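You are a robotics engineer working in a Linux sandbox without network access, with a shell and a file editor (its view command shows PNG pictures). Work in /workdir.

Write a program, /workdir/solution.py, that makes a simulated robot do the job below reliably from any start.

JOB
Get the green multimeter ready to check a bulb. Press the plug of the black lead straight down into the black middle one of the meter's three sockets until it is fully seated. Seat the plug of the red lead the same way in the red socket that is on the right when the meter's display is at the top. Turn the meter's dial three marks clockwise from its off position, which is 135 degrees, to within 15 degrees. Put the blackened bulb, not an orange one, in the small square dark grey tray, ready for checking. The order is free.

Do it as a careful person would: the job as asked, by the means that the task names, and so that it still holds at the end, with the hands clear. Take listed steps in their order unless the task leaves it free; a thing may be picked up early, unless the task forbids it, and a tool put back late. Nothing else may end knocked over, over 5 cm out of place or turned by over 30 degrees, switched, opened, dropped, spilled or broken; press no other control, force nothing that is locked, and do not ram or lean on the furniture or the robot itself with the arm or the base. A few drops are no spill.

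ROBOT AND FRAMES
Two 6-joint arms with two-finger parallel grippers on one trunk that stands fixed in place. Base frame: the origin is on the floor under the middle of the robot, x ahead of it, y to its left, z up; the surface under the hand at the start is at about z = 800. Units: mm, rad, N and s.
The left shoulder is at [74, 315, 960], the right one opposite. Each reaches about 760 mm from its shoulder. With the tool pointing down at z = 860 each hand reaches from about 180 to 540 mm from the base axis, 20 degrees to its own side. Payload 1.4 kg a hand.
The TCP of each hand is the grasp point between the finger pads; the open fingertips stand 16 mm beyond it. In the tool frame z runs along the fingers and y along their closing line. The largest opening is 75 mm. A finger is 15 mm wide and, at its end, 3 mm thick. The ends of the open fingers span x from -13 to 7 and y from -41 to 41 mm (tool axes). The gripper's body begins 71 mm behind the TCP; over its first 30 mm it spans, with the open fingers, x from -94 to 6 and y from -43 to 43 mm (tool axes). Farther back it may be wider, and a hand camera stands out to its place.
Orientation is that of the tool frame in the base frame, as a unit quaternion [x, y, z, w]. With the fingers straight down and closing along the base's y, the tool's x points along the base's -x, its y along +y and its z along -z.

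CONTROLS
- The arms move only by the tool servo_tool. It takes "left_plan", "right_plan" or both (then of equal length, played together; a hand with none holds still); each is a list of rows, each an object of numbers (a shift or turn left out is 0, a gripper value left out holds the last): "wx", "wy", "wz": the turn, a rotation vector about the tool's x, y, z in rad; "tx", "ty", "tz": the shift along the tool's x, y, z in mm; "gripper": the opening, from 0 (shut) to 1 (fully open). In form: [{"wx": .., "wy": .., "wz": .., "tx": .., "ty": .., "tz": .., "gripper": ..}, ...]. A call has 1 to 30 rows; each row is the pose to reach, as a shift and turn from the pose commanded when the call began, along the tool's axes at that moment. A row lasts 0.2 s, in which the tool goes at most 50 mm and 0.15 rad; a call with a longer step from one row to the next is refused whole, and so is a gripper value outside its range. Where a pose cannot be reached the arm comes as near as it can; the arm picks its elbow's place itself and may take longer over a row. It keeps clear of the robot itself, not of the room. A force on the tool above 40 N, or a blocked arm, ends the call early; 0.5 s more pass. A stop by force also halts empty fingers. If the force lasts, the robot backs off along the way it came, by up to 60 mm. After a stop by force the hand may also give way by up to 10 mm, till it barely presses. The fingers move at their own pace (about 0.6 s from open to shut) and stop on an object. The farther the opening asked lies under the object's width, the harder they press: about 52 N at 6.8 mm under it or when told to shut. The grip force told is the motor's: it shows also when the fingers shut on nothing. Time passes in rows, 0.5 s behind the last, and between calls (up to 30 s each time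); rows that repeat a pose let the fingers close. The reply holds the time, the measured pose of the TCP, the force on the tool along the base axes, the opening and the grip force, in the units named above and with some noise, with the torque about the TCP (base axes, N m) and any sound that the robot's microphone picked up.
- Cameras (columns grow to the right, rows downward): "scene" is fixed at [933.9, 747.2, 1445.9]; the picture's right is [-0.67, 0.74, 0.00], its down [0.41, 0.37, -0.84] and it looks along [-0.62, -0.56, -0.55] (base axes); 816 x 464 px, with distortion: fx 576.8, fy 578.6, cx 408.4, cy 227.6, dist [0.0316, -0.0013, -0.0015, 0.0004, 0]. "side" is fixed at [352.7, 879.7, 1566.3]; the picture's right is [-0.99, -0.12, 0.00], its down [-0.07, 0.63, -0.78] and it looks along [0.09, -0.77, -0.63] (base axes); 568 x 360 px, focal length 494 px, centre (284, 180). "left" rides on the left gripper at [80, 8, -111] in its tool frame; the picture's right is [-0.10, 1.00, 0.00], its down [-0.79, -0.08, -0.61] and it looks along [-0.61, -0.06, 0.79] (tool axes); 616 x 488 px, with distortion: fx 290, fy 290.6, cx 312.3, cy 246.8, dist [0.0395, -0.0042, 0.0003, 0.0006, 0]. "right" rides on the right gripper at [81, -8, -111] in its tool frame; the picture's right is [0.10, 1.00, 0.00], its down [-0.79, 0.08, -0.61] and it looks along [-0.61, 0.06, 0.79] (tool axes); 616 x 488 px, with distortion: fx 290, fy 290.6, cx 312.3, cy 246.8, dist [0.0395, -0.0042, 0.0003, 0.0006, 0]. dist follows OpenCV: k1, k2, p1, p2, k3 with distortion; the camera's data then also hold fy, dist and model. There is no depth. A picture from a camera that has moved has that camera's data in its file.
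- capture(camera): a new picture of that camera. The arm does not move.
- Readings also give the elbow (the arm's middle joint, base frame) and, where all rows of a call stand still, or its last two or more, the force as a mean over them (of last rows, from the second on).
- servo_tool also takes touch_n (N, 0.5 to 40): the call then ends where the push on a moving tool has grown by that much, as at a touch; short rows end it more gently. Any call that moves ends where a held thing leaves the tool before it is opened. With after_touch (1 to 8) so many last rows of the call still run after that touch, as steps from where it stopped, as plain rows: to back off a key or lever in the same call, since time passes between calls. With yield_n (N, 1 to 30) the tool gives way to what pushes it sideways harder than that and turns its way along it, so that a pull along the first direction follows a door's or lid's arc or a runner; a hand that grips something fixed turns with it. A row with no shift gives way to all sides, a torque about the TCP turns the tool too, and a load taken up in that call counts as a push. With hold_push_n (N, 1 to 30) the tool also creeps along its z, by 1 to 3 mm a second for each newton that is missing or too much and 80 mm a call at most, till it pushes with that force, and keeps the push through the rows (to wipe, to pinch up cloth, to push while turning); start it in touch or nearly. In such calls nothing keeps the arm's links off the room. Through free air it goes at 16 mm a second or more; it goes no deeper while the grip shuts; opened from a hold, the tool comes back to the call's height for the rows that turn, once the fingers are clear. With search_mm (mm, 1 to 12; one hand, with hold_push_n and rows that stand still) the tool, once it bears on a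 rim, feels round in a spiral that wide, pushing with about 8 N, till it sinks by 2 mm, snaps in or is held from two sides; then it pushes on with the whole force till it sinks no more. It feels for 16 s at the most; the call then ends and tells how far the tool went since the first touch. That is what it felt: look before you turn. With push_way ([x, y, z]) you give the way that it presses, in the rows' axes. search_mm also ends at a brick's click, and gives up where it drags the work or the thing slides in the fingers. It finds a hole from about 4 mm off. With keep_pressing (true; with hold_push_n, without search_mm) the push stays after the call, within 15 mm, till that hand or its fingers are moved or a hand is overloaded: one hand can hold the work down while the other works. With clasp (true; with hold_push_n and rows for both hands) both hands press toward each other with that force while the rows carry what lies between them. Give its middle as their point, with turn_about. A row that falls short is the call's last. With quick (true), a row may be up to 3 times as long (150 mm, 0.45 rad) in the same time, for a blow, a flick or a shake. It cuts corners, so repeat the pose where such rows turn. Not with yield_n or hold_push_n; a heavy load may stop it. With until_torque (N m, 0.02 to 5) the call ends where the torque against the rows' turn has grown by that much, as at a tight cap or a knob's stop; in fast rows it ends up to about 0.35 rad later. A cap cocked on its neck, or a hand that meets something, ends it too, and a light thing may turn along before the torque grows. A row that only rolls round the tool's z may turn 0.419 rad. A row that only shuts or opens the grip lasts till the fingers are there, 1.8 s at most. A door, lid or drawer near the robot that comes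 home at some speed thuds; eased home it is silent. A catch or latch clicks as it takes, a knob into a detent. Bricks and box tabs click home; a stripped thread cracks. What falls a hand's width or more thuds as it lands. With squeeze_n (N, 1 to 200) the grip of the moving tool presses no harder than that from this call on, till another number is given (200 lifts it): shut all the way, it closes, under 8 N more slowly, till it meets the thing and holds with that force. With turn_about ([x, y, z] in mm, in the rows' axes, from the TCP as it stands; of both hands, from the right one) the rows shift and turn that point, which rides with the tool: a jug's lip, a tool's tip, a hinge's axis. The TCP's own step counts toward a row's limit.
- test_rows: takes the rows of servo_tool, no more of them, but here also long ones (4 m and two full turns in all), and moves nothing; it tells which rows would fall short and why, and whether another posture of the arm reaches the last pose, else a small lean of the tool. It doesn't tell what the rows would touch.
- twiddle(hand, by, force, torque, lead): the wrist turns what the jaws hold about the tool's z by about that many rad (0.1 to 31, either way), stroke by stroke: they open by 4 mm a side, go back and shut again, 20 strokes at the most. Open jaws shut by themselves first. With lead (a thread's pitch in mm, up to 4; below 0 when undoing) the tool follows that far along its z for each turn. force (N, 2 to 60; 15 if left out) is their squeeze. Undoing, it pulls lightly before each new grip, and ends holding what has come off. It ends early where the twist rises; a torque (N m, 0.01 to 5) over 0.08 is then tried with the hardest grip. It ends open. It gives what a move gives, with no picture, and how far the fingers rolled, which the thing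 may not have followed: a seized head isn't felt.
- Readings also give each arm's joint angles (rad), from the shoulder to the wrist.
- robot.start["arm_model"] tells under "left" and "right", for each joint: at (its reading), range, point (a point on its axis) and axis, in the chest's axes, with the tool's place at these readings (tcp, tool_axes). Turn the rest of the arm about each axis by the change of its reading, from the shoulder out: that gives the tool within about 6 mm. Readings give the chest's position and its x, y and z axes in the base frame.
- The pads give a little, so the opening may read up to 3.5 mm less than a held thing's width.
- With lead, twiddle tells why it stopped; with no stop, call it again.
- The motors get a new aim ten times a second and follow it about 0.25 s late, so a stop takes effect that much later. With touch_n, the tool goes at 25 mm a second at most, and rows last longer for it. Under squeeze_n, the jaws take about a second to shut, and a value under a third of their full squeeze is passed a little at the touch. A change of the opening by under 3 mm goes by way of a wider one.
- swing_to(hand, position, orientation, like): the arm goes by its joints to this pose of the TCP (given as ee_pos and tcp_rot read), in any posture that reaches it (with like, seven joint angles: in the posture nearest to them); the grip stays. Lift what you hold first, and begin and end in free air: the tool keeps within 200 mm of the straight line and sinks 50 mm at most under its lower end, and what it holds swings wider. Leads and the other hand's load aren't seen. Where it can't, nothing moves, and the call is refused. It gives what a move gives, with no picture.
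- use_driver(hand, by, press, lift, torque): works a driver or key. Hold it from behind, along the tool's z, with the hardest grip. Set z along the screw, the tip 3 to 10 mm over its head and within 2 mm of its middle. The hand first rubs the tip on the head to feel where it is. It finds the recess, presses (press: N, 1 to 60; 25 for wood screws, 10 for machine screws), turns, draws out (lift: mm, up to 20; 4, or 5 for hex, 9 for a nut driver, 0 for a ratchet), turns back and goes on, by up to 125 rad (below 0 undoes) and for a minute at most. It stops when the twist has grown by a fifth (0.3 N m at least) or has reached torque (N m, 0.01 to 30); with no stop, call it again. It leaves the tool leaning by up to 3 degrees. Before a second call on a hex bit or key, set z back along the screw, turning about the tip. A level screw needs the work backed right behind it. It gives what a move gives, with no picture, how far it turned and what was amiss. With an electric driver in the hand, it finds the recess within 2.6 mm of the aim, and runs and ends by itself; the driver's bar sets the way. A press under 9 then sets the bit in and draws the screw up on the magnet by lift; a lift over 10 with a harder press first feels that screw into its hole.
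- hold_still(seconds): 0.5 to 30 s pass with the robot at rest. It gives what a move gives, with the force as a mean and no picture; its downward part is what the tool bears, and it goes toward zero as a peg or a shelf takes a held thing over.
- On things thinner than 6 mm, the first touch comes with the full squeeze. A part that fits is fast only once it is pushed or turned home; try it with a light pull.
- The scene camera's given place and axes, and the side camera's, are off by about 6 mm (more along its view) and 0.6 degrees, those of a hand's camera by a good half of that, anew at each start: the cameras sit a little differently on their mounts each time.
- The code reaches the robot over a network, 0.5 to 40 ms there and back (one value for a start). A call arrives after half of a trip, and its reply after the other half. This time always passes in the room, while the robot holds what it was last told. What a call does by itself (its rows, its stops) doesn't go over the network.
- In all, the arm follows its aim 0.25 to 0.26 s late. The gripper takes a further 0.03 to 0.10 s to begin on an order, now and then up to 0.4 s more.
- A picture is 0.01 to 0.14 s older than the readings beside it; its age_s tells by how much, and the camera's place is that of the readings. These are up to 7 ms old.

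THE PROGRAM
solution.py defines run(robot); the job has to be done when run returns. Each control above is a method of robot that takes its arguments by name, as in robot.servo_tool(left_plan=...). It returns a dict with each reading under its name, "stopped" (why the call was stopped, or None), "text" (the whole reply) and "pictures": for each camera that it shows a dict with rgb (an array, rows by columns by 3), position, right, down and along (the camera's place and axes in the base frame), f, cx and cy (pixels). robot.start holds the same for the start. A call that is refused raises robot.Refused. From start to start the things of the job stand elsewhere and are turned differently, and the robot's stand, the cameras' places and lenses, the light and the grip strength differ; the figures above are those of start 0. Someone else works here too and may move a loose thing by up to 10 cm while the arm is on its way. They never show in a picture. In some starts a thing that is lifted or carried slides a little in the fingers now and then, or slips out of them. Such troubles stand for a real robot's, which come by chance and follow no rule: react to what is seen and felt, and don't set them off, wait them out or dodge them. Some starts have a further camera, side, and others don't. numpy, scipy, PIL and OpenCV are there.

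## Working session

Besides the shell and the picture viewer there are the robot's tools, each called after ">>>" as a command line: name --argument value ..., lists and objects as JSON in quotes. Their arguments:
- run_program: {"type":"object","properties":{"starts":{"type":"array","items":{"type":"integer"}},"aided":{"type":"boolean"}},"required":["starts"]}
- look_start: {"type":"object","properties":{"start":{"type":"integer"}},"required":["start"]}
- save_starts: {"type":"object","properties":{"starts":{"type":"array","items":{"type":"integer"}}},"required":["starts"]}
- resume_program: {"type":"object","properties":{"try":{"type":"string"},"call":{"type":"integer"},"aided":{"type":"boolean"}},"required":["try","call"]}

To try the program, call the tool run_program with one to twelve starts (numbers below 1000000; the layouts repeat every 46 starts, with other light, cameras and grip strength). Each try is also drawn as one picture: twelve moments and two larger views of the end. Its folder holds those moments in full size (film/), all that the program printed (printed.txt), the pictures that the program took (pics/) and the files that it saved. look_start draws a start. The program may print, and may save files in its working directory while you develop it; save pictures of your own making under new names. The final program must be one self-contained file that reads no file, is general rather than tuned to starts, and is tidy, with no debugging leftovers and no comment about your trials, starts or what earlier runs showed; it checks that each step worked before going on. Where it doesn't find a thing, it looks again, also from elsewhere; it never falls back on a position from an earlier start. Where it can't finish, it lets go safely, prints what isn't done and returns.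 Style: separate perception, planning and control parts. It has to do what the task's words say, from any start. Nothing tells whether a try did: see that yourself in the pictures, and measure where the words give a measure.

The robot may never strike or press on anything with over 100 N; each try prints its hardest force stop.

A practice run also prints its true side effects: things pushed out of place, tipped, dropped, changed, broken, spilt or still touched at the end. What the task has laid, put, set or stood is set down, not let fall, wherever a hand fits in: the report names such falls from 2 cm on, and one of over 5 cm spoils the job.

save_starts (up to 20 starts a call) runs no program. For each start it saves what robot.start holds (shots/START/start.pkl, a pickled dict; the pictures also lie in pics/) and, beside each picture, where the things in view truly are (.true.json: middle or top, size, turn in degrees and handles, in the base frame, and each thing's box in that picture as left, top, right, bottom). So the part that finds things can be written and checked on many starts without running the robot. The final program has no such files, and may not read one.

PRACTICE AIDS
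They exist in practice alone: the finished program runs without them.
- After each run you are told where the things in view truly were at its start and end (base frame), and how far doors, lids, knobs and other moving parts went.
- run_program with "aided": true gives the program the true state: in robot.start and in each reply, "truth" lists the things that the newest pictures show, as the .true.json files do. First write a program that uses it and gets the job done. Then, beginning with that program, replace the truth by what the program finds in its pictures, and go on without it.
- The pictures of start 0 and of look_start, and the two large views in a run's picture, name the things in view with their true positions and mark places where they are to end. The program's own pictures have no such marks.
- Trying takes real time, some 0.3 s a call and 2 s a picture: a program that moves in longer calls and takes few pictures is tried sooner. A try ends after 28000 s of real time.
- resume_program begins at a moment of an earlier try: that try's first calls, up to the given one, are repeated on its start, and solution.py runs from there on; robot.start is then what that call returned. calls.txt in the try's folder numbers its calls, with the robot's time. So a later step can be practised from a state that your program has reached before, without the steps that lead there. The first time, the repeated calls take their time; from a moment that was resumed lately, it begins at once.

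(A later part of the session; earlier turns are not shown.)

```bash
cd /workdir/dev; cat src/c_things.py
```

```text
# --- Flat things: the meter and the tray -------------------------------------------------

def mark_score(view, marks, poses, blur):
    """For each pose, the weighted share of a thing's marks that show their colour."""
    total = 0
    for colour, weight, points in marks:
        total = total + weight * sample(view.blurred(colour, blur),
                                        view.pixels(place(poses, points))).mean(1)
    return total


def scan_bench(view, marks, height, yaws, pitch=3.0):
    """The level pose at this height where the marks agree best with the view."""
    low, high = WORK_AREA + [[-110], [110]]
    x, y = np.meshgrid(np.arange(low[0], high[0], pitch), np.arange(low[1], high[1], pitch))
    inside = in_work_area(np.dstack([x, y]))
    pixels = view.pixels(np.dstack([x, y, np.full_like(x, height)]))
    plans = [cv2.GaussianBlur(sample(view.blurred(colour, 0.5), pixels), (0, 0), 1.0)
             for colour, _, _ in marks]
    half, best = int(115 / pitch), (-np.inf, None)
    for yaw in yaws:
        total = inside - 1.0
        for plan, (_, weight, points) in zip(plans, marks):
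            cells = np.rint(place(turn("z", yaw), points) / pitch).astype(int) + half
            stamp = np.zeros((2 * half + 1,) * 2, np.float32)
            np.add.at(stamp, (cells[:, 1], cells[:, 0]), weight / len(points))
            total = total + cv2.filter2D(plan, -1, stamp, borderType=cv2.BORDER_CONSTANT)
        at = np.unravel_index(total.argmax(), total.shape)
        if total[at] > best[0]:
            best = total[at], frame((x[at], y[at], height)) @ turn("z", yaw)
    return best[1]


def match_marks(view, marks, guess, shift, tilt):
    """Search near a guess for the pose where the marks agree best; gives it and its score."""
    scale = np.repeat([shift, tilt], 3)
    widest = shift * view.focal[0] / max(view.depth(guess[:3, 3]), 150)

    def score(trials, stage):
        blur = round(max(0.5, 0.4 * widest * 0.62**stage), 1)
        return (mark_score(view, marks, guess @ screw(trials * scale), blur)
                - 0.003 * (trials**2).sum(1))

    best, value = maximise(score, np.random.default_rng(0).normal(size=(1200, 6)) * 0.8, 8, 400)
    return guess @ screw(best * scale), value


METER_MARKS = [
    ("red", 0.25, np.array([b + [x, y, 0] for b in BUTTONS for x in (-4, 4) for y in (-3, 3)])),
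    ("red", 0.20, np.vstack([SOCKETS[name] + 4 * ring(6) for name in ("spare", "red")])),
    ("blue", 0.10, DIAL + 23 * ring(16)),
    ("green", 0.25, np.vstack([between((s * 47, 80, 0), (s * 38, -85, 0), 12) for s in (-1, 1)]
                              + [between((28, y, 0), (-28, y, 0), 5) for y in (-96, 96)])),
    ("grey", 0.20, np.vstack([between((s * 39, 80, 0), (s * 30, -68, 0), 10) for s in (-1, 1)]
                             + [between((25, y, 0), (-25, y, 0), 4) for y in (-89, 16, 38, 87)]))]


def meter_outline(eye):
    """The edges of the meter's face; a raised part shows its foot on the side of the eye."""
    pieces = []

    def add(points, outward, near, far, shade):
        facing = ((eye - points) * outward).sum(1) > 0
        points = np.c_[points[:, :2], np.where(facing, near, far)]
        pieces.append((points, np.cross(UP, outward), outward, shade))

    def add_box(middle, half, counts, *heights_and_shade):
        for axis, side in product((0, 1), (-1, 1)):
            outward, span = side * np.eye(3)[axis], np.eye(3)[1 - axis] * (half[1 - axis] - 1.5)
            add(middle + half[axis] * outward + between(-span, span, counts[axis]), outward,
                *heights_and_shade)

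    for name in ("spare", "red"):
        add(SOCKETS[name] + 5.75 * ring(16), ring(16), -0.3, 0.8, "red")
    for button in BUTTONS:
        add_box(button, (6.65, 4.8), (2, 4), 1.5, 3.0, "red")
    add(DIAL + 24.9 * ring(40), ring(40), 0, 0, "blue")
    add_box(np.array([0, 57.85, 0]), (32.1, 21.05), (7, 10), 0.7, 0.7, "light")
    for start, end, count in (((43.4, 70, 0), (34.3, -76, 0), 24),
                              ((-34.3, -76, 0), (-43.4, 70, 0), 24),
                              ((22, -93.6, 0), (-22, -93.6, 0), 8),
                              ((-30, 92.3, 0), (30, 92.3, 0), 10)):
        add(between(start, end, count), np.cross(unit(np.subtract(end, start)), UP),
            -0.9, 0.2, "green")
    return outline_of(pieces)


def spot_meter(view):
    """The meter's rough pose from anywhere in the view, and how well it matches."""
    guess = scan_bench(view, METER_MARKS, BENCH_Z + METER_HEIGHT, np.arange(0, 360, 6) * DEG)
    return max((match_marks(view, METER_MARKS, guess @ turn("z", yaw), 8, 0.05)
                for yaw in (0, np.pi)), key=lambda match: match[1])


def fit_meter(view, guess, shift=5.0, tilt=0.03):
    """The meter's exact pose near a guess that may be off by about shift and tilt, or None."""
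    rough, _ = match_marks(view, METER_MARKS, guess, shift, tilt)
    fits = [fit_edges(view, start, meter_outline, doubt(shift, tilt),
                      (6, 4, 3, 2, 2), guess) for start in (rough, guess)]
    fit = max(fits, key=lambda fit: fit.matched)
    return fit if fit.matched >= 45 and fit.share >= 0.55 else None


POINTER = np.array([-15.0, 0.0, 13.5])  # middle of the white stroke on the dial when it is off


def read_dial(view, meter):
    """How far the dial is turned clockwise from off, or None if its stroke does not show."""
    angles = np.arange(-15, 196) * DEG
    poses = meter @ screw(np.c_[np.tile(DIAL, (len(angles), 1)), np.outer(-angles, UP)])
    stroke = POINTER + between((-4, 0, 0), (4, 0, 0), 7)
    on, left, right = (sample(view.shade["light"], view.pixels(place(poses, stroke + [0, y, 0])))
                       for y in (0, -2.6, 2.6))
    contrast = (on - np.maximum(left, right)).mean(1)
    return angles[contrast.argmax()] if contrast.max() > 8 else None


def square(half, count):
    side = between((half, -0.8 * half, 0), (half, 0.8 * half, 0), count)
    return np.vstack([place(turn("z", k * np.pi / 2), side) for k in range(4)])


TRAY_MARKS = [("dull", 0.7, square(48, 8)), ("dull", -0.8, square(68, 10)),
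              ("dull", 0.3, np.vstack([square(32, 4), square(12, 2)]))]


def spot_tray(views):
    """The pose of the tray's middle in the last of the views, or None."""
    guess = scan_bench(views[-1], TRAY_MARKS, BENCH_Z + TRAY_HEIGHT / 2, np.arange(0, 90, 6) * DEG)
    pose, score = match_marks(views[-1], TRAY_MARKS, guess, 3, 0.02)
    return level(pose, guess[2, 3]) if score > 0.7 else None


# --- Small things: the plugs and the bulb ------------------------------------------------

def silhouette_score(view, colour, poses, balls):
    """For each pose, how well a chain of balls (x, y, z, radius) fills a patch of colour."""
    centres = place(poses, balls[:, :3])
    sight = centres[0, 0] - view.eye
    sideways = unit(np.cross(sight, view.pose[:3, 1]))
    plane = np.array([sideways, unit(np.cross(sight, sideways))])
    spokes = ring(10)[:, :2] @ plane
    gap = 1.2 + 1.3 * norm(sight) / view.focal[0]
    inner = centres[:, :, None] + 0.6 * balls[:, 3, None, None] * spokes
    outer = centres[:, :, None] + (balls[:, 3, None, None] + gap) * spokes
    flat_outer, flat_centres = (points @ plane.T @ [1, 1j] for points in (outer, centres))
    free = np.ones(outer.shape[:3], bool)
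    for i, radius in enumerate(balls[:, 3]):
        free &= np.abs(flat_outer - flat_centres[:, i, None, None]) > radius + 0.8 * gap
    image = view.blurred(colour, 0.5)
    around = view.pixels(outer)
    spill = np.maximum(sample(image, around), 0.6 * (1 - sample(view.clear, around)))
    spill = (spill * free).sum((1, 2)) / free.sum((1, 2))
    return sample(image, view.pixels(inner)).mean((1, 2)) - spill


def thick_spots(view, colour, radius):
    """Pixels in the middle of patches of colour about twice the radius wide, best first."""
    patch = cv2.morphologyEx((view.blurred(colour, 0.5) > 0.45).astype(np.uint8),
                             cv2.MORPH_CLOSE, np.ones((3, 3)))
    room = cv2.GaussianBlur(cv2.distanceTransform(patch, cv2.DIST_L2, 5), (0, 0), 0.6)
    rows, columns = np.nonzero((room >= cv2.dilate(room, np.ones((5, 5)))) & (room > 1.4))
    points = view.on_level(np.c_[columns, rows], BENCH_Z + 15)
    size = room[rows, columns] * view.depth(points) / view.focal[0] / radius
    chosen = []
    for i in np.argsort(np.abs(size - 1.1)):
        if (0.65 < size[i] < 1.8 and in_work_area(points[i])
                and all(norm(points[i] - points[j]) > 2 * radius for j in chosen)):
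            chosen.append(i)
    return np.c_[columns, rows][chosen]


def match_resting(view, colour, balls, feet, attitudes, meter):
    """Poses and scores, best first, of a chain of balls resting on the bench or on the meter.

    Its thickest part is at its origin; feet are the balls that can bear it; attitudes are
    rows of pitch, roll and a handicap for those that are less likely."""
    random = np.random.default_rng(0)

    def poses(pixel, trials):
        result = np.tile(np.eye(4), (len(trials), 1, 1))
        result[:, :3, :3] = Rotation.from_euler("ZYX", trials[:, 2:5]).as_matrix()
        heights = BENCH_Z + (feet[:, 3] - place(result, feet[:, :3])[..., 2]).max(1)[:, None]
        on_top = view.on_level(pixel, heights + METER_HEIGHT)
        on_meter = (np.abs(place(inv(meter), on_top)[:, :2]) < METER_HALF).all(1, keepdims=True)
        result[:, :3, 3] = np.where(on_meter, on_top, view.on_level(pixel, heights))
        result[:, :2, 3] += trials[:, :2]
        return result

    def score(pixel, trials, _=0):
        nearest = norm(trials[:, None, 3:] - attitudes[:, :2], axis=2).argmin(1)
        return silhouette_score(view, colour, poses(pixel, trials), balls) - attitudes[nearest, 2]

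    coarse = np.array([[0, 0, yaw * DEG, *attitude[:2]]
                       for attitude in attitudes for yaw in range(0, 360, 15)])
    seeds = []
    for pixel in thick_spots(view, colour, balls[:, 3].max())[:40]:
        values = score(pixel, coarse).reshape(len(attitudes), -1)
        seeds += [(row.max(), pixel, coarse[i * len(row) + row.argmax()])
                  for i, row in enumerate(values)]
    matches = []
    for _, pixel, seed in sorted(seeds, key=lambda seed: -seed[0])[:14]:
        scatter = random.normal(size=(200, 5)) * [3, 3, 0.2, 0.08, 0.15]
        best, value = maximise(partial(score, pixel), seed + scatter, 4, 100)
        matches.append((poses(pixel, best[None])[0], value))
    return sorted(matches, key=lambda match: -match[1])


PLUG_HEAD = np.array([0.0, 0.0, 25.0])
PLUG_BALLS = np.array([[0, 0, -7.8, 5], [0, 0, -2, 4.8], [0, 0, 3.5, 5], [8, 0, 3, 3.6],
                       [14, 0, 3, 3.2], [19.5, 0, 3, 2.8], [26, 0, 3, 1.6]])  # about the head
PLUG_FEET = np.vstack([PLUG_BALLS[:6], [0, 0, -24, 1]])
PLUG_ATTITUDES = np.array([[0, 0, 0], [0, np.pi, 0.06]]
                          + [[0, side * roll * DEG, 0.04] for side in (-1, 1) for roll in (30, 60, 92)])


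def rod_outline(eye, start, end, radii, count):
    """Points, directions along and directions outward of a tapering rod's silhouette."""
    axis = unit(end - start)
    across = unit(np.cross(axis, eye - start))
    lines = [(between(start + s * radii[0] * across, end + s * radii[1] * across, count),
              np.tile(axis, (count, 1)), np.tile(s * across, (count, 1))) for s in (-1, 1)]
    spokes = ring(2 * count)[:, :2] @ [across, np.cross(axis, across)]
    for middle, radius, way in ((start, radii[0], -axis), (end, radii[1], axis)):
        rim = spokes[(spokes @ (eye - middle)) * (way @ (eye - middle)) < 0]
        lines.append((middle + (radius - CHAMFER) * rim, np.cross(axis, rim), rim + way))
    return [np.vstack(column) for column in zip(*lines)]


def plug_outline(colour, pin_shade, eye):
    """The silhouette of a plug and the near edge of its lit top, about its head."""
    pin = -PLUG_HEAD, PIN_LENGTH * UP - PLUG_HEAD, (PIN_RADIUS,) * 2
    barrel = pin[1], PLUG_HEIGHT * UP - PLUG_HEAD, (BARREL_RADIUS,) * 2
    root = TAIL_HEIGHT * UP - PLUG_HEAD
    tail = root, root + [TAIL_LENGTH, 0, 0], TAIL_RADII
    near = ring(24)[(ring(24) @ unit(eye * [1, 1, 0]) > 0.5) & (unit(eye)[2] > 0.25)]
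    top = barrel[1] + (BARREL_RADIUS - CHAMFER) * near, np.cross(UP, near), near - UP
    pieces = []
    for (points, along, outward), (start, end, radii), shade in (
            (rod_outline(eye, *barrel, 12), tail, colour), (top, tail, "light"),
            (rod_outline(eye, *tail, 8), barrel, colour),
            (rod_outline(eye, *pin, 6), barrel, pin_shade)):
        offsets = between(start, end, 6)[None] - points[:, None]
        apart = norm(np.cross(offsets, unit(points - eye)[:, None]), axis=2)
        free = (apart - np.linspace(*radii, 6)).min(1) > 0.8
        pieces.append((points[free], along[free], outward[free], shade))
    return outline_of(pieces)


def fit_plug(view, colour, guess, spread, expected=None, pin_shade="black"):
    """The plug's exact pose near a guess; the spread is that of its head."""
    head = frame(PLUG_HEAD)
    fit = fit_edges(view, guess @ head, partial(plug_outline, colour, pin_shade), spread,
                    (4, 3, 2, 2), None if expected is None else expected @ head)
    return fit._replace(pose=fit.pose @ inv(head))


def follow_plug(view, colour, expected, spread):
    """The plug's fit within some millimetres of where it is expected, and its merit."""
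    scale = np.linalg.cholesky(spread).T

    def score(trials, _):
        poses = expected @ frame(PLUG_HEAD) @ screw(trials @ scale)
        return silhouette_score(view, colour, poses, PLUG_BALLS) - 0.003 * (trials**2).sum(1)

    best, value = maximise(score, 1.5 * np.random.default_rng(0).normal(size=(400, 6)), 5, 150)
    rough = expected @ frame(PLUG_HEAD) @ screw(best @ scale) @ frame(-PLUG_HEAD)
    fit = max((fit_plug(view, colour, start, spread, expected) for start in (expected, rough)),
              key=lambda fit: fit.matched)
    return fit, (value + fit.share) / 2


def spot_plug(colour, meter, views):
    """The pose of the loose plug of this colour that all the views show, or None."""
    best = 0.75, None
    for head, score in match_resting(views[0], colour, PLUG_BALLS, PLUG_FEET, PLUG_ATTITUDES, meter):
        fit = fit_plug(views[0], colour, head @ frame(-PLUG_HEAD), doubt(2, (0.08, 0.08, 0.2)))
        merits = [(score + fit.share) / 2]
        for view in views[1:]:
            fit, merit = follow_plug(view, colour, fit.pose, fit.spread + doubt(2.5, 0.02))
            merits.append(merit)
        best = max(best, (np.mean(merits), fit.pose), key=lambda pair: pair[0])
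    return best[1]


BULB_BALLS = np.array([[0, 0, 0, GLOBE_RADIUS], [10, 0, 0, 9], [20, 0, 0, 7.5], [27, 0, 0, 7.5]])


def spot_bulb(meter, views):
    """The pose of the blackened bulb in the last of the views, or None.

    It has a smoky globe, neither black nor coloured, and a lighter cap of metal."""
    view, lying = views[-1], np.array([[9 * DEG, 0, 0]])
    cloud = np.vstack([ring(8) + [0, 0, z] for z in (-0.5, 0.5)])
    for pose, score in match_resting(view, "drab", BULB_BALLS, BULB_BALLS, lying, meter):
        globe, cap = (np.median(sample(view.balanced, view.pixels(place(pose, points))), 0)
                      for points in (7 * cloud, 3.5 * cloud + [24, 0, 0]))
        if score > 0.7 and 35 < globe[0] < 115 and cap[2] > globe[2] + 15 and cap[2] < 1.6 * cap[0]:
            return pose
    return None
```

```bash
cd /workdir/dev; cat src/d_calibration.py src/e_planning.py
```

```text
# --- Where the hands really are ----------------------------------------------------------

class Calibration:
    """Kalman filter over each arm's errors and the meter's place, fed by sightings of the meter.

    An arm's errors are six joint offsets and a shift; they wander a little as it moves."""

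    ARM = {"left": slice(0, 9), "right": slice(9, 18)}
    METER = slice(18, 21)
    ARM_DOUBT = np.array([0.015, 0.015, 0.02, 0.04, 0.04, 0.06, 1.0, 1.0, 1.0])
    ARM_WANDER = np.array([0.001, 0.0015, 0.002, 0.005, 0.005, 0.005, 0.4, 0.4, 0.4])

    def __init__(self):
        self.state = np.zeros(21)
        self.spread = np.diag(np.r_[self.ARM_DOUBT, self.ARM_DOUBT, 0, 0, 0]**2)
        self.trusted = dict.fromkeys(SIDE, False)

    def tool(self, hand, joints, state=None):
        """The true pose of the TCP at these joint readings."""
        errors = (self.state if state is None else state)[self.ARM[hand]]
        return frame(errors[6:]) @ tcp_pose(hand, joints + errors[:6])

    def joints(self, hand, pose):
        """The joint readings at which the TCP truly has this pose."""
        errors = self.state[self.ARM[hand]]
        return joints_for(hand, frame(-errors[6:]) @ pose) - errors[:6]

    def meter(self, state=None):
        x, y, yaw = (self.state if state is None else state)[self.METER]
        return frame((x, y, BENCH_Z + METER_HEIGHT)) @ turn("z", yaw)

    def doubt_meter(self, shift, pose=None):
        """The meter may have moved by about this much; pose is where it now seems to be."""
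        self.spread[self.METER, self.METER] += np.diag(np.square([shift, shift, shift / 150]))
        if pose is not None:
            self.state[self.METER] = *pose[:2, 3], bearing(pose[:, 0])
            self.trusted = dict.fromkeys(SIDE, False)

    def observe(self, hand, joints, meter_in_tool, noise):
        def miss(state):
            return unscrew(inv(self.meter(state)) @ self.tool(hand, joints, state) @ meter_in_tool)

        self.spread[self.ARM[hand], self.ARM[hand]] += np.diag(self.ARM_WANDER**2)
        noise = noise + np.diag(np.square([0.1] * 3 + [0.001] * 3))
        state = self.state
        for _ in range(3):
            slopes = np.array([miss(state + step) - miss(state)
                               for step in np.eye(21) * 1e-5]).T / 1e-5
            surprise = slopes @ (state - self.state) - miss(state)
            if surprise @ inv(slopes @ self.spread @ slopes.T + noise) @ surprise > 60:
                self.doubt_meter(15)
            gain = self.spread @ slopes.T @ inv(slopes @ self.spread @ slopes.T + noise)
            state = self.state + gain @ surprise
        self.state = state
        self.spread = self.spread - gain @ slopes @ self.spread
        self.spread = (self.spread + self.spread.T) / 2
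        self.trusted[hand] = True


class Eyes:
    """Takes pictures, blanks the robot out of them and keeps the calibration up to date."""

    def __init__(self, robot, arms, calibration):
        self.robot, self.arms, self.calibration = robot, arms, calibration
        self.fixed = [name for name in ("scene", "side") if name in robot.start["pictures"]]
        self.mounts = {hand: camera_mount(hand) for hand in SIDE}

    def picture(self, camera):
        return self.robot.capture(camera=camera)["pictures"][camera]

    def blank_robot(self, view, camera):
        for hand, arm in self.arms.items():
            for part in hand_parts(hand, arm.opening):
                view.hide(place(arm.pose, part), 1 if hand == camera else 6)
            chain = [pose[:3, 3] for pose in arm_chain(hand, arm.joints)[:4]]
            for link in zip(chain, chain[1:]) if hand != camera else ():
                view.hide(np.vstack([box_corners(end - 42, end + 42) for end in link]))
        return view

    def overviews(self):
        for camera in self.fixed:
            yield self.blank_robot(View(self.picture(camera)), camera)

    def learn_mount(self, hand):
        """Find how the camera sits on its open hand; gives whether the fingers showed well."""
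        self.mounts[hand], share = fit_mount(hand, self.picture(hand))
        return share > 0.75

    def look(self, hand, learn=True):
        """A view from a hand, and the meter's pose relative to that hand if it shows."""
        arm, calibration = self.arms[hand], self.calibration
        view = self.blank_robot(View(self.picture(hand), arm.pose @ self.mounts[hand]), hand)
        leeway = (5, 0.03) if calibration.trusted[hand] else (14, 0.08)
        fit = fit_meter(view, calibration.meter(), *leeway)
        if fit is None:
            return view, None
        meter_in_tool = inv(arm.pose) @ fit.pose
        if learn:
            calibration.observe(hand, arm.joints, meter_in_tool, fit.spread)
            view.pose = arm.pose @ self.mounts[hand]
        return view, meter_in_tool


# ======================================================================================
# Planning
# ======================================================================================

TRAVEL_Z = 905.0  # with the TCP this high the hand clears everything on the bench
Box = namedtuple("Box", "pose half")


def box(pose, middle, half):
    return Box(pose @ frame(middle), np.array(half, float))


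def meter_boxes(meter):
    """The case, the row of buttons, the dial's disc and, last, the sweep of the dial's bar."""
    return [box(meter, (0, 0, -19), (*METER_HALF, 20)), box(meter, (0, 26.5, 0), (34, 7, 6)),
            box(meter, DIAL, (19, 19, 4.5)), box(meter, DIAL, (19, 19, 14))]


def plug_boxes(plug):
    return [box(plug, (0, 0, PLUG_HEIGHT / 2), (4.6, 4.6, PLUG_HEIGHT / 2)),
            box(plug, (14, 0, TAIL_HEIGHT), (14, 3, 3.5))]


def tray_boxes(tray):
    return [box(tray @ turn("z", k * np.pi / 2), (TRAY_HALF - 2, 0, 0),
                (2, TRAY_HALF, TRAY_HEIGHT / 2)) for k in range(4)]


@cache
def hand_points(hand, opening):
    """Points all over a hand, in the tool frame."""
    lines = [np.linspace(a, b, 7) for part in hand_parts(hand, opening)
             for a, b in combinations(part, 2)]
    return np.unique(np.vstack(lines).round(1), axis=0)


def gaps(points, boxes):
    """How far each point is from the nearest box."""
    return np.min([(np.abs(place(inv(b.pose), points)) - b.half).max(1) for b in boxes], 0)


def fingertip_pose(point, heading, lean):
    """The tool pose that puts the lowest part of the fingertips at this point."""
    lowest = np.array([np.clip(1 + 12 * lean, -5, 6.8), 0, 15])
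    pose = tool_pose(point, heading, lean) @ frame(-lowest)
    return raised(pose, point[2] - place(pose, FINGER)[:, 2].min())


def plug_hold(heading, lean):
    """The tool's pose in a plug's frame for a hold on its barrel."""
    return fingertip_pose(np.array([0, 0, 18.5]), heading, lean)


def park_pose(hand):
    return tool_pose((290, 390 * SIDE[hand], 960), 0.35 * SIDE[hand], 0.2)


def cheapest(options, trouble):
    """The rest of the option whose first entry, its cost, is least."""
    best = min(options, key=lambda option: option[0], default=[np.inf])
    if best[0] == np.inf:
        raise Setback(trouble)
    return best[1:] if len(best) > 2 else best[1]


class Planner:
    """Chooses poses that an arm reaches with room to spare and that touch nothing."""

    def __init__(self, calibration):
        self.calibration = calibration

    def slack(self, hand, pose):
        """How far the joints are from their limits at this pose."""
        joints = self.calibration.joints(hand, pose)
        return np.minimum(joints - JOINT_LOW, JOINT_HIGH - joints).min()

    def cost(self, hand, pose, opening, boxes, lift=12.0):
        """How awkward it is to come down into a pose; infinite where that cannot be done."""
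        slack = min(self.slack(hand, pose), self.slack(hand, raised(pose, lift)))
        if slack < 0.04:
            return np.inf
        points = hand_points(hand, opening)
        placed = place(pose, points)
        room = np.minimum(gaps(placed, boxes), placed[:, 2] - BENCH_Z + 4)
        room = (room - 0.035 * norm(points, axis=1)).min()
        return np.inf if room < 0 else 0.15 / slack + 2 / (1 + room)

    def viewpoint(self, hand, target, swing, distance):
        """A pose high over the bench from which the hand's camera has the target in sight."""
        spot = camera_mount(hand)[:3, 3] + distance * np.array([-0.27, 0, 0.96])
        outward = bearing(target - arm_root(hand))
        options = []
        for lean, share, back in product(range(-5, 51, 5), (1, 0.5, 0), range(0, 241, 30)):
            pose = tool_pose(target, outward + share * swing, lean * DEG) @ frame(-spot)
            pose[:3, 3] -= back * turn("z", outward)[:3, 0]
            pose[2, 3] = max(pose[2, 3], TRAVEL_Z - 10)
            if self.slack(hand, pose) > 0.1:
                options.append((abs(lean - 5) + 25 * (1 - share) + back / 2, pose))
        return cheapest(options, "no place to look from")

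    def dial_stroke(self, start, goal):
        """The hand, its opening and its poses for turning the dial as far as one hold allows."""
        meter = self.calibration.meter()
        angles = np.linspace(start, goal, max(1, round(abs(goal - start) / (15 * DEG))) + 1)
        options = []
        for hand, quarter, lean in product(SIDE, range(4), range(0, 51, 5)):
            opening = 60 if quarter % 2 else 28  # across the bar's ends, or its sides
            poses = [meter @ fingertip_pose(DIAL + 7 * UP, quarter * np.pi / 2 - angle, lean * DEG)
                     for angle in angles]
            costs = list(takewhile(np.isfinite, (
                self.cost(hand, pose, opening, meter_boxes(meter)[:-1]) for pose in poses)))
            count = len(costs) if len(costs) == len(poses) else (len(costs) - 1) // 3 * 3 + 1
            if count > 1:
                options.append((max(costs[:count]) + lean / 30 + 1.5 * (quarter % 2) - 0.4 * count,
                                hand, opening, poses[:count]))
        return cheapest(options, "the dial is out of reach")

    def seating(self, colour, hold, seated):
        """Options of cost and the plug's pose in its socket, for a hold given in its frame."""
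        meter = self.calibration.meter()
        socket = place(meter, SOCKETS[colour] * [1, 1, 0] - SEATED_DEPTH * UP)
        other = place(meter, SOCKETS["red" if colour == "black" else "black"])
        taken = [b for plug in seated for b in plug_boxes(plug)]
        outward = bearing(socket - arm_root("left"))
        for swing in np.arange(-105, 106, 15) * DEG:
            yaw = outward + swing - bearing(hold[:, 1]) + np.pi / 2
            plug = frame(socket) @ turn("z", yaw)
            cost = self.cost("left", plug @ hold, 17, meter_boxes(meter) + taken, 20)
            toward_other = abs(wrap(yaw - bearing(other - socket)))
            if toward_other < 40 * DEG or taken and gaps(
                    place(plug, between((5, 0, TAIL_HEIGHT), (30, 0, TAIL_HEIGHT), 6)), taken).min() < 5:
                continue
            yield cost + 0.5 * swing**2 + 2 * ramp(toward_other, 90 * DEG, 40 * DEG), plug

    def plug_grasp(self, colour, plug, seated, boxes):
        """The tool's pose in a standing plug's frame, good both for taking and for seating it.

        The closing fingers turn a plug whose tail lies askew between them."""
        options = []
        for heading, lean in product((0, np.pi), np.arange(5, 53, 4) * DEG):
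            later = min((cost for cost, _ in self.seating(colour, plug_hold(heading, lean), seated)),
                        default=np.inf)
            for skew in np.arange(-60, 61, 10) * DEG if later < np.inf else ():
                hold = plug_hold(heading + skew, lean)
                options.append((later + self.cost("left", plug @ hold, 36, boxes) + 8 * skew**2
                                + 3 * (lean - 25 * DEG)**2 + 0.25 * heading, hold))
        return cheapest(options, f"no way to take the {colour} plug to its socket")

    def bulb_placings(self, hold, tray):
        """Options of cost and the tool's pose with the bulb lying in the tray."""
        boxes = meter_boxes(self.calibration.meter()) + tray_boxes(tray)
        for yaw in np.arange(0, 360, 15) * DEG:
            bulb = level(tray, BENCH_Z + TRAY_FLOOR + GLOBE_RADIUS) @ turn("z", yaw) @ frame(-BULB_MIDDLE)
            swing = wrap(bearing((bulb @ hold)[:, 1]) - np.pi / 2 - bearing(tray[:3, 3] - arm_root("right")))
            yield self.cost("right", bulb @ hold, 40, boxes, 35) + 0.2 * swing**2, bulb @ hold

    def bulb_grasp(self, bulb, tray, view):
        """The tool's pose in the frame of the levelled bulb, for a hold on its globe."""
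        bulb = level(bulb, bulb[2, 3])
        boxes = meter_boxes(self.calibration.meter()) + tray_boxes(tray)
        options = []
        for heading, lean in product(np.arange(0, 360, 15) * DEG, np.arange(5, 51, 5) * DEG):
            hold = fingertip_pose(-7.5 * UP, heading, lean)
            cost = self.cost("right", bulb @ hold, 46, boxes + [box(bulb, (25, 0, -4), (9, 7, 7))])
            if cost < np.inf and abs(np.sin(heading)) < 0.8:
                points = place(bulb @ hold, hand_points("right", 46))
                low = view.pixels(points[points[:, 2] < BENCH_Z + 42])
                cost += 30 * sample(view.blurred("black", 2), low).mean()
                options.append((cost + 3 * np.sin(heading)**2 + lean, hold))
        return cheapest(((cost + min(c for c, _ in self.bulb_placings(hold, tray)), hold)
                         for cost, hold in options), "no way to take the bulb to the tray")
```

```bash
cd /workdir/dev; cat src/f_control.py src/g_job.py; cat rec.py x6.py ev.py
```

```text
# ======================================================================================
# Control
# ======================================================================================

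class Arm:
    """One arm, moved in true poses."""

    ROW_KEYS = ("tx", "ty", "tz", "wx", "wy", "wz")
    # How far each joint's aim can move before friction lets the joint follow.
    STICTION = np.array([0.0035, 0.017, -0.015, 0.010, 0.007, 0.007])
    STIFFNESS = np.array([80e3, 80e3, 80e3, 10e3, 10e3, 10e3])  # of the joints, in N mm / rad

    def __init__(self, robot, hand, calibration, readings):
        self.robot, self.hand, self.calibration, self.readings = robot, hand, calibration, readings
        self.mount = camera_mount(hand)
        self.aim = self.joints

    @property
    def joints(self):
        axes = Rotation.from_quat(self.readings[self.hand + "_tcp_rot"]).as_matrix()
        return joints_for(self.hand, frame(self.readings[self.hand + "_ee_pos"], axes))

    @property
    def pose(self):
        return self.calibration.tool(self.hand, self.joints)

    @property
    def opening(self):
        return self.readings[self.hand + "_gripper_width"]

    def play(self, path, openings=None, **options):
        """Run through these joint aims; gives whether the arm went through with them."""
        openings = [None] * len(path) if openings is None else np.broadcast_to(openings, len(path))
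        for first in range(0, len(path), 30):
            origin, rows = inv(tcp_pose(self.hand, self.aim)), []
            for joints, opening in zip(path[first:first + 30], openings[first:]):
                self.aim = np.clip(joints, JOINT_LOW - 0.04, JOINT_HIGH)
                step = unscrew(origin @ tcp_pose(self.hand, self.aim))
                rows.append(dict(zip(self.ROW_KEYS, step.tolist())))
                if opening is not None:
                    rows[-1]["gripper"] = float(opening / OPEN)
            reply = self.robot.servo_tool(**{self.hand + "_plan": rows}, **options)
            self.readings.update(reply)
            cut_short = reply["stopped"] or "out of reach" in reply["text"]
            if cut_short:
                self.aim = self.joints
                return False
        return True

    def nearest(self, pose):
        """The joints for a pose, which is drawn in toward the shoulder if it is too far out."""
        inward = unit((arm_root(self.hand) - pose[:3, 3]) * [1, 1, 0])
        for distance in range(0, 80, 2):
            joints = self.calibration.joints(self.hand, frame(distance * inward) @ pose)
            if joints[2] > JOINT_LOW[2] and joints[3] < JOINT_HIGH[3]:
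                break
        return np.clip(joints, JOINT_LOW, JOINT_HIGH)

    def route(self, goal, stride, straight):
        """Joint aims from the present aim to a pose, at most stride apart."""
        first, last = self.aim, self.nearest(goal)
        start = self.calibration.tool(self.hand, first)

        def waypoint(share):
            pose = start @ screw(share * unscrew(inv(start) @ goal))
            if not straight:
                swung = self.calibration.tool(self.hand, first + share * (last - first))
                pose = raised(swung, pose[2, 3] - swung[2, 3])
            return self.nearest(pose)

        for count in range(1, 200):
            path = [waypoint(share) for share in np.arange(1, count + 1) / count]
            poses = [tcp_pose(self.hand, joints) for joints in [first] + path]
            steps = np.array([unscrew(inv(a) @ b) for a, b in zip(poses, poses[1:])])
            if (norm(steps.reshape(-1, 2, 3), axis=2) < [stride, min(0.14, stride / 120)]).all():
                break
        return path

    def move(self, goal, stride=35.0, straight=False, opening=None, **options):
        return self.play(self.route(goal, stride, straight), opening, **options)

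    def rise(self, height=TRAVEL_Z, stride=15.0):
        """Go straight up to this height, drawing the hand in where the reach ends."""
        goal = self.calibration.tool(self.hand, self.aim)
        if goal[2, 3] < height - 12:
            goal[2, 3] = height
            self.move(goal, stride, True)

    def travel(self, goal, stride=35.0, opening=None):
        """Go to a pose, or to the place above it, at a height that clears the bench."""
        self.rise()
        if not self.move(raised(goal, max(0, TRAVEL_Z - 10 - goal[2, 3])), stride, opening=opening):
            raise Setback(f"the {self.hand} arm was held up on its way")

    def shiver(self, joints, strength=1.6, count=10):
        """Aims that swing ever less about these joints, so that friction leaves no offset."""
        return [joints + self.STICTION * strength * (-1)**i * (1 - i / count)
                for i in range(count + 1)]

    def settle(self, goal, tolerance=1.2, tries=3):
        """Come to rest on a nearby pose in free air."""
        for _ in range(tries):
            path = self.route(goal, 12, True)
            if not self.play(path + self.shiver(path[-1])):
                raise Setback(f"the {self.hand} hand met something")
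            if norm(self.pose[:3, 3] - goal[:3, 3]) < tolerance:
                break

    def land(self, point, target, tolerance=0.0015):
        """Put a point of the tool down on a target a few millimetres below it.

        The light wrist joints take aim while friction holds the others; then the shoulder
        alone lowers the hand, on a path that friction cannot bend."""
        def turns():
            return np.linalg.solve(jacobian(self.hand, self.joints, point)[:, [1, 3, 4]],
                                   target - place(self.pose, point))

        for _ in range(5):
            if norm(turns()[1:]) < tolerance:
                break
            aim = np.r_[self.aim[:3], self.joints[3:5] + np.clip(turns()[1:], -0.05, 0.05), self.aim[5]]
            self.play(self.shiver(aim, np.array([0, 0, 0, 1.6, 1.6, 0]), 8))
        aim = self.aim.copy()
        aim[1] = self.joints[1] + turns()[0] + 1.8 * self.STICTION[1]
        self.play(list(np.linspace(self.aim, aim, 7)[1:]))

    def bearing_down(self, pose, point, force):
        """The joint aims at which the soft arm holds a pose while a point of it presses down."""
        joints = self.calibration.joints(self.hand, pose)
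        return joints - force * jacobian(self.hand, joints, point)[2] / self.STIFFNESS

    def press(self, pose, point, force, rows=5):
        self.play(list(np.linspace(self.aim, self.bearing_down(pose, point, force), rows + 1)[1:]))

    def grip(self, squeeze):
        """Shut the fingers on what is between them; gives the opening that is left."""
        self.play([self.aim] * 7, 0, squeeze_n=squeeze)
        return self.opening

    def open(self, opening=OPEN):
        self.play([self.aim] * 3, opening)


# ======================================================================================
# The job
# ======================================================================================

class Job:
    # Places that a hand's camera is aimed at, one after another, to search the bench.
    SURVEY = {"left": [(480, 260), (620, 300), (400, 130), (600, 130), (450, 420)],
              "right": [(540, -140), (400, -230), (600, -280), (380, -50), (620, -20)]}

    def __init__(self, robot):
        self.calibration = Calibration()
        readings = dict(robot.start)
        self.arms = {hand: Arm(robot, hand, self.calibration, readings) for hand in SIDE}
        self.eyes = Eyes(robot, self.arms, self.calibration)
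        self.planner = Planner(self.calibration)
        self.seated = {}
        self.mounted = set()

    @property
    def meter(self):
        return self.calibration.meter()

    # --- Looking ---------------------------------------------------------------------

    def park(self, hand):
        arm = self.arms[hand]
        if norm(arm.pose[:3, 3] - park_pose(hand)[:3, 3]) > 30:
            arm.rise(TRAVEL_Z + 25)
            arm.travel(park_pose(hand), opening=OPEN)

    def look_at(self, hand, target, swing=0.0, distance=210.0):
        """Clear the bench of the other arm and aim this hand's camera at a point."""
        self.park("left" if hand == "right" else "right")
        self.arms[hand].travel(self.planner.viewpoint(hand, target, swing, distance))
        if hand not in self.mounted and self.eyes.learn_mount(hand):
            self.mounted.add(hand)
        return self.eyes.look(hand)

    def survey(self, hand):
        """Views of the bench: the fixed cameras' first, then the hand's from several places."""
        yield from self.eyes.overviews()
        for x, y in self.SURVEY[hand]:
            yield self.look_at(hand, np.array([x, y, BENCH_Z]), distance=270)[0]

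    def sight_meter(self, hand, swing=0.0):
        """A close view of the meter; it is searched for if it is not where it was."""
        if any(self.calibration.trusted.values()):
            view, seen = self.look_at(hand, place(self.meter, DIAL), swing, 190)
            if seen is not None:
                return view
        for overview in self.survey(hand):
            pose, score = spot_meter(overview)
            if score > 0.25:
                self.calibration.doubt_meter(12, pose)
                view, seen = self.look_at(hand, place(self.meter, DIAL), swing)
                if seen is not None:
                    return view
        raise Setback("the meter was not found")

    # --- The dial --------------------------------------------------------------------

    def dial_angle(self, hand):
        for swing in (0, 0.6, -0.6):
            angle = read_dial(self.sight_meter(hand, swing), self.meter)
            if angle is not None:
                return angle
        raise Setback("the dial's pointer was not seen")

    def set_dial(self):
        hand = "left"
        for _ in range(8):
            angle = self.dial_angle(hand)
            if abs(angle - DIAL_GOAL) < 7 * DEG:
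                return
            chosen, opening, poses = self.planner.dial_stroke(angle, DIAL_GOAL)
            poses = inv(self.meter) @ np.array(poses)
            if chosen != hand:
                hand = chosen
                self.sight_meter(hand)
            self.stroke_dial(self.arms[hand], opening, poses)
        raise Setback("the dial does not stay at its mark")

    def stroke_dial(self, arm, opening, poses):
        """Take the dial's bar and turn it through these poses, given in the meter's frame."""
        before = self.meter
        arm.travel(self.meter @ poses[0], opening=opening)
        if self.eyes.look(arm.hand)[1] is None or norm((self.meter - before)[:3, 3]) > 10:
            return arm.open()
        arm.settle(raised(self.meter @ poses[0], 14), 3)
        self.eyes.look(arm.hand)
        arm.settle(raised(self.meter @ poses[0], 0.5), 1.5)
        if abs(arm.grip(30) - (opening - 20)) < 5:
            off = inv(self.meter @ poses[0]) @ arm.pose
            aims = [arm.aim] + [arm.bearing_down(self.meter @ pose @ off, 12 * UP, 3) for pose in poses]
            arm.play([aim for pair in zip(aims, aims[1:]) for aim in np.linspace(*pair, 4)[1:]])
            arm.press(self.meter @ poses[-1] @ off, 12 * UP, 0, 3)
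        arm.open(opening)
        arm.rise()
        arm.open()


import pickle, sys, time, traceback
class Rec:
    def __init__(s,robot):
        s.r=robot; s.start=robot.start; s.Refused=robot.Refused; s.log=[]; s.job=None; s.out=open('out.txt','w'); s.last=None
    def __getattr__(s,n):
        f=getattr(s.r,n)
        def g(**k):
            out=f(**k); s.log.append((n,k,out))
            if n!='capture':
                extra=[l for l in out['text'].split('\n') if not l.startswith(('left_','right_','chest','clock','left joints','right joints','stops so far'))]
                if extra: note('   reply',*extra)
            return out
        return g
    def save(s): pickle.dump([('start',{},s.start)]+s.log,open('log.pkl','wb')); s.out.close()
def note(*a):
    np.set_printoptions(suppress=True,precision=1,linewidth=200)
    print(len(REC.log),*[round(float(x),2) if isinstance(x,(float,np.floating)) else x for x in a],file=REC.out)
def keep(**k): REC.log[-1][2].setdefault('dbg',{}).update(k)
def deg6(T): return None if T is None else unscrew(T)/[1,1,1,DEG,DEG,DEG]
def spy(owner,name,after):
    g=globals(); f=g.get(name) if owner is None else getattr(owner,name,None)
    if f is None: return
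    def w(*a,**k):
        r=f(*a,**k); after(r,*a,**k); return r
    if owner is None: g[name]=w
    else: setattr(owner,name,w)
def _look(r,s,hand,*a,**k):
    keep(pose=r[0].pose,tool=s.arms[hand].pose,meter=s.calibration.meter(),clear=np.packbits(r[0].clear>0),seen=r[1],mount=s.mounts[hand])
spy(Eyes,'look',_look)
spy(Eyes,'blank_robot',lambda r,s,*a:keep(pose=r.pose,meter=s.calibration.meter(),clear=np.packbits(r.clear>0)))
spy(None,'fit_meter',lambda f,v,g,*a:note('  meter fit',*((f.matched,f.share,deg6(inv(g)@f.pose)) if f else ['none'])))
spy(None,'fit_mount',lambda r,h,*a:note('mount',h,r[1],r[0][:3,3]))
spy(None,'spot_meter',lambda r,v:note('spot meter',deg6(r[0]),r[1]))
spy(None,'read_dial',lambda r,*a:note('dial',None if r is None else round(r/DEG)))
spy(None,'spot_plug',lambda r,c,m,v,*a:note('spot plug',c,len(v),deg6(r)))
spy(None,'spot_bulb',lambda r,m,v:note('spot bulb',len(v),deg6(r)))
spy(None,'spot_tray',lambda r,*a:note('spot tray',deg6(r)))
spy(Planner,'dial_stroke',lambda r,*a:note('stroke',r[0],r[1],len(r[2]),'lean',round(np.arccos(-r[2][0][2,2])/DEG)))
spy(Arm,'grip',lambda r,s,*a:note('grip',s.hand,r,s.readings[s.hand+'_finger_force']))
spy(Arm,'settle',lambda r,s,g,*a:note('  settled',s.pose[:3,3]-g[:3,3]))
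spy(Setback,'__init__',lambda r,s,*a:note('SETBACK',*a))
_run=run
def run(robot):
    global REC
    REC=Rec(robot)
    try: _run(REC)
    except Exception: note(traceback.format_exc()); raise
    finally: REC.save()
def run(robot):
    j=Job(robot)
    for h in SIDE: j.park(h)
    try: j.set_dial()
    except Setback as e: note('SETBACK',e)
    j.sight_meter('right')
    for h in('right','left'):
        for v in j.survey(h): pass
        for k in(0,1):
            for sw in(-.6,.6): j.look_at(h,np.array([*j.SURVEY[h][k],820.]),sw)
from sol import *
from geo import *
from sheet import sheet
import glob,time
np.set_printoptions(suppress=True,precision=2,linewidth=200)
def view(L,i):
    o=L[i][2]; c,p=list(o['pictures'].items())[0]; d=o.get('dbg')
    if not d: return None
    v=View(p,d['pose']); v.clear=np.unpackbits(d['clear'])[:v.clear.size].reshape(v.clear.shape).astype(np.float32); v.cam=c; v.i=i; v.d=d; return v
def load(nm):
    L=log(nm); T={}
    for n,k,o in L:
        for t in o.get('truth',[]): T[t['name']]=t
    V=[view(L,i) for i,l in enumerate(L) if l[0]=='capture']
    return [v for v in V if v is not None],T
def vis(v,c,r=0):
    c=np.array(c,float); P=c+np.vstack([[0,0,0],r*ring(6)]); return (sample(v.clear,v.pixels(P))>.5).all() and v.depth(c)>0
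def crop(v,c,mm=70,n=160,pts=None):
    k=max(12,int(mm*v.focal[0]/max(v.depth(np.array(c)),50))); u=v.pixels(np.array(c,float))
    im=cv2.resize(cv2.getRectSubPix(v.rgb,(k,k),tuple(u)),(n,n),interpolation=cv2.INTER_CUBIC)[...,::-1].copy()
    if pts is not None:
        for p in v.pixels(pts): cv2.circle(im,tuple(np.rint((p-u)*n/k+n/2-.5).astype(int)),1 if n>200 else 0,(0,255,0),-1)
    return im
def plugpts(v,P,col='red'):
    H=P@frame(PLUG_HEAD); return place(H,plug_outline(col,'black',place(inv(H),v.eye)).points)
def barrel(t): a=t['yaw']*DEG-np.pi/2; return np.array(t['centre'])*[1,1,0]+[0,0,825]
```

```bash
cd /workdir/dev; cat x5.py; cat geo.py sheet.py show.py build.sh; ls; ls ../runs | tail -15
```

```text
KP=np.array([80,80,80,10,10,10])*1e3
def run(robot):
    x=X(robot); a=x.arms['left']; b=x.arms['right']; col='red'
    H=x.pick(a,col,25*DEG); G=a.pose; note('H',deg6(H)[:3],H[:3,2]/DEG)
    a.move(raised(G,70),12,True); v=x.look(a); f=fit_plug([v],col,a.pose@H,[1,1,1,.05,.05,.1],(6,4,3,2,2)); note('held',f.share,f.matched,deg6(inv(a.pose@H)@f.pose),a.opening); H=inv(a.pose)@f.pose
    S=lambda:place(x.cal.meter(),SOCKETS[col]); rad=bearing(S()-arm_root('left'))
    yaw=rad+(0 if H[0,0]<0 else np.pi)
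    goal=lambda h:frame(S()+[0,0,h])@turn('z',yaw)@inv(H)
    rel=lambda:deg6(inv(frame(S())@turn('z',rad))@a.pose@H@turn('z',rad-yaw))
    a.move(goal(25),20); a.settle(goal(14),2,1); x.look(a)
    q0=a.aim.copy(); m0=a.joints
    for j,st in((3,3),(4,3),(1,5)):
        R=[]
        for k in [1,2,3,4,5,6,5,4,3,2,1,0,-1,-2,-3,-4]:
            a.play([q0+np.eye(6)[j]*k*st*1e-3]); R.append((k*st,round((a.joints-m0)[j]*1e3)))
        note('joint',j,R,(a.joints-m0)*1e3)
    hd=bearing(S()-arm_root('right')); T=tool_pose(S()-125*np.array([np.cos(hd),np.sin(hd),0])+[0,0,45],hd,25*DEG); note('reach',b.reaches(T)); b.move(T)
    V=[x.look(a),x.look(b)]; f=fit_plug(V,col,a.pose@H,[2,2,2,.03,.1,.1],(4,3,2,2),with_pin=False); note('hover',f.share,f.matched,deg6(inv(a.pose@H)@f.pose)); keep(plug=f.pose)
    for off in(3.5,2.0,1.2,.6,0,0):
        a.settle(goal(4),1.5,2); x.look(a); tgt=S()+place(turn('z',rad),[0,off,0]); J=[1,3,4]
        for k in range(5):
            d=np.linalg.solve(jacobian('left',a.joints,H[:3,3])[:,J],tgt-place(a.pose,H[:3,3])); 
            if norm(d[1:])<.0015: break
            q=a.aim.copy(); q[3:5]=a.joints[3:5]+d[1:]
            a.play([q+np.array([0,0,0,.016,.012,0])*(-1)**i*(1-i/8) for i in range(9)])
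        note('off',off,'trim',k,d*1e3,rel())
        q=a.aim.copy(); s0=a.joints[1]
        for e in (0,.02):
            q1=q.copy(); q1[1]=s0+d[0]+.017+e; a.play(list(between(a.aim,q1,3))+[q1]); note('  land',e,rel(),x.rd['left_contact_force'])
        v=x.look(a); note('  seen',rel()); x.look(b)
        if rel()[2]<-2.5: break
        a.play(list(between(a.aim,q-np.eye(6)[1]*.02,3)))
    else: return
    for F in(4,7,10,13,16,20,25):
        q=x.cal.joints('left',goal(max(rel()[2]-2,-14))); q=q+jacobian('left',q,H[:3,3]).T@[0,0,-F]/KP
        a.play(list(between(a.aim,q,4))+[q]*3); r=rel(); x.look(a); note('push',F,r,rel(),x.rd['left_mean force']); x.look(b)
    q=a.joints; a.play(list(between(a.aim,q,8))+[q]); q=a.joints; a.play([q]); note('relaxed',rel(),x.rd['left_contact_force']); x.look(a); note(rel())
    a.open(22); x.look(a); x.look(b); a.move(raised(a.pose,40),12,True); a.open(); x.look(a); x.look(b)
import numpy as np, cv2, pickle, json, os
from scipy.spatial.transform import Rotation as Rot
def project(p,P):
    P=np.asarray(P,float)
    d=P-np.asarray(p['position'])
    z=d@np.asarray(p['along']); x=d@np.asarray(p['right'])/z; y=d@np.asarray(p['down'])/z
    k1,k2,p1,p2,k3=p.get('dist',[0]*5)
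    r=x*x+y*y; g=1+k1*r+k2*r*r+k3*r**3
    xd=x*g+2*p1*x*y+p2*(r+2*x*x); yd=y*g+p1*(r+2*y*y)+2*p2*x*y
    return np.stack([p['f']*xd+p['cx'],p.get('fy',p['f'])*yd+p['cy']],-1)
def ortho(p,x0,x1,y0,y1,z,s=1.0):
    X,Y=np.meshgrid(np.arange(x1,x0,-s),np.arange(y1,y0,-s),indexing='ij')
    uv=project(p,np.stack([X,Y,np.full_like(X,z,dtype=float)],-1)).astype(np.float32)-0.5
    return cv2.remap(p['rgb'],uv[...,0],uv[...,1],cv2.INTER_CUBIC)
def start(s): return pickle.load(open(f'/workdir/shots/{s}/start.pkl','rb'))
def log(name):
    import glob
    return pickle.load(open(glob.glob(f'/workdir/runs/{name}/log.pkl')[0],'rb'))
def pics(L,cams=('left','right')):
    return [(i,c,p) for i,(n,k,o) in enumerate(L) if n=='capture' for c,p in o['pictures'].items() if c in cams]
def meas(o,h):
    T=np.eye(4); T[:3,3]=o[h+'_ee_pos']; T[:3,:3]=Rot.from_quat(o[h+'_tcp_rot']).as_matrix(); return T
import sys,cv2,numpy as np,pickle
def sheet(ims,cols,out,labels=None):
    h=max(i.shape[0] for i in ims); w=max(i.shape[1] for i in ims)
    rows=(len(ims)+cols-1)//cols
    S=np.zeros((rows*h,cols*w,3),np.uint8)
    for k,i in enumerate(ims):
        i=i.copy()
        if labels: cv2.putText(i,str(labels[k]),(4,16),0,0.55,(0,255,255),2)
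        S[k//cols*h:k//cols*h+i.shape[0],k%cols*w:k%cols*w+i.shape[1]]=i
    cv2.imwrite(out,S)
if __name__=='__main__':
    for a in range(0,20,6):
        r=range(a,min(a+6,20))
        sheet([cv2.imread(f'shots/{s}/pics/000_scene.png') for s in r],2,f'dev/sc{a}.png',list(r))
import sys
from geo import *
from sheet import sheet
def show(name,idx,out='a.png',cols=3,crop=None,z=1):
    L=log(name); ims=[];lab=[]
    for i in idx:
        for c,p in L[i][2]['pictures'].items():
            im=np.asarray(p['rgb'])[...,::-1]
            if crop: im=im[crop[1]:crop[3],crop[0]:crop[2]]
            if z!=1: im=cv2.resize(im,None,fx=z,fy=z,interpolation=cv2.INTER_CUBIC)
            ims.append(im); lab.append(f'{i} {c}')
    sheet(ims,cols,out,lab)
if __name__=='__main__':
    show(sys.argv[1],[int(a) for a in sys.argv[2].split(',')],cols=int(sys.argv[3]) if len(sys.argv)>3 else 3,crop=eval(sys.argv[4]) if len(sys.argv)>4 else None,z=float(sys.argv[5]) if len(sys.argv)>5 else 1)
cd /workdir/dev; cat src/*.py > sol.py
a.png
b.png
ba.pkl
ba.py
build.sh
coarse.py
ev.py
fba.py
geo.py
kin.py
meters.pkl
o.png
pba.py
rec.py
sc0.png
sc12.png
sc18.png
sc6.png
sheet.py
show.py
sol.py
src
t.py
t2.py
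x1.py
x2.py
x3.py
x4.py
x5.py
x6.py
xb.py
xlib.py
008_start16
009_start16
009_start62
010_start0
010_start1
010_start11
010_start12
010_start14
010_start20
010_start31
010_start32
010_start5
010_start6
010_start7
010_start9
```

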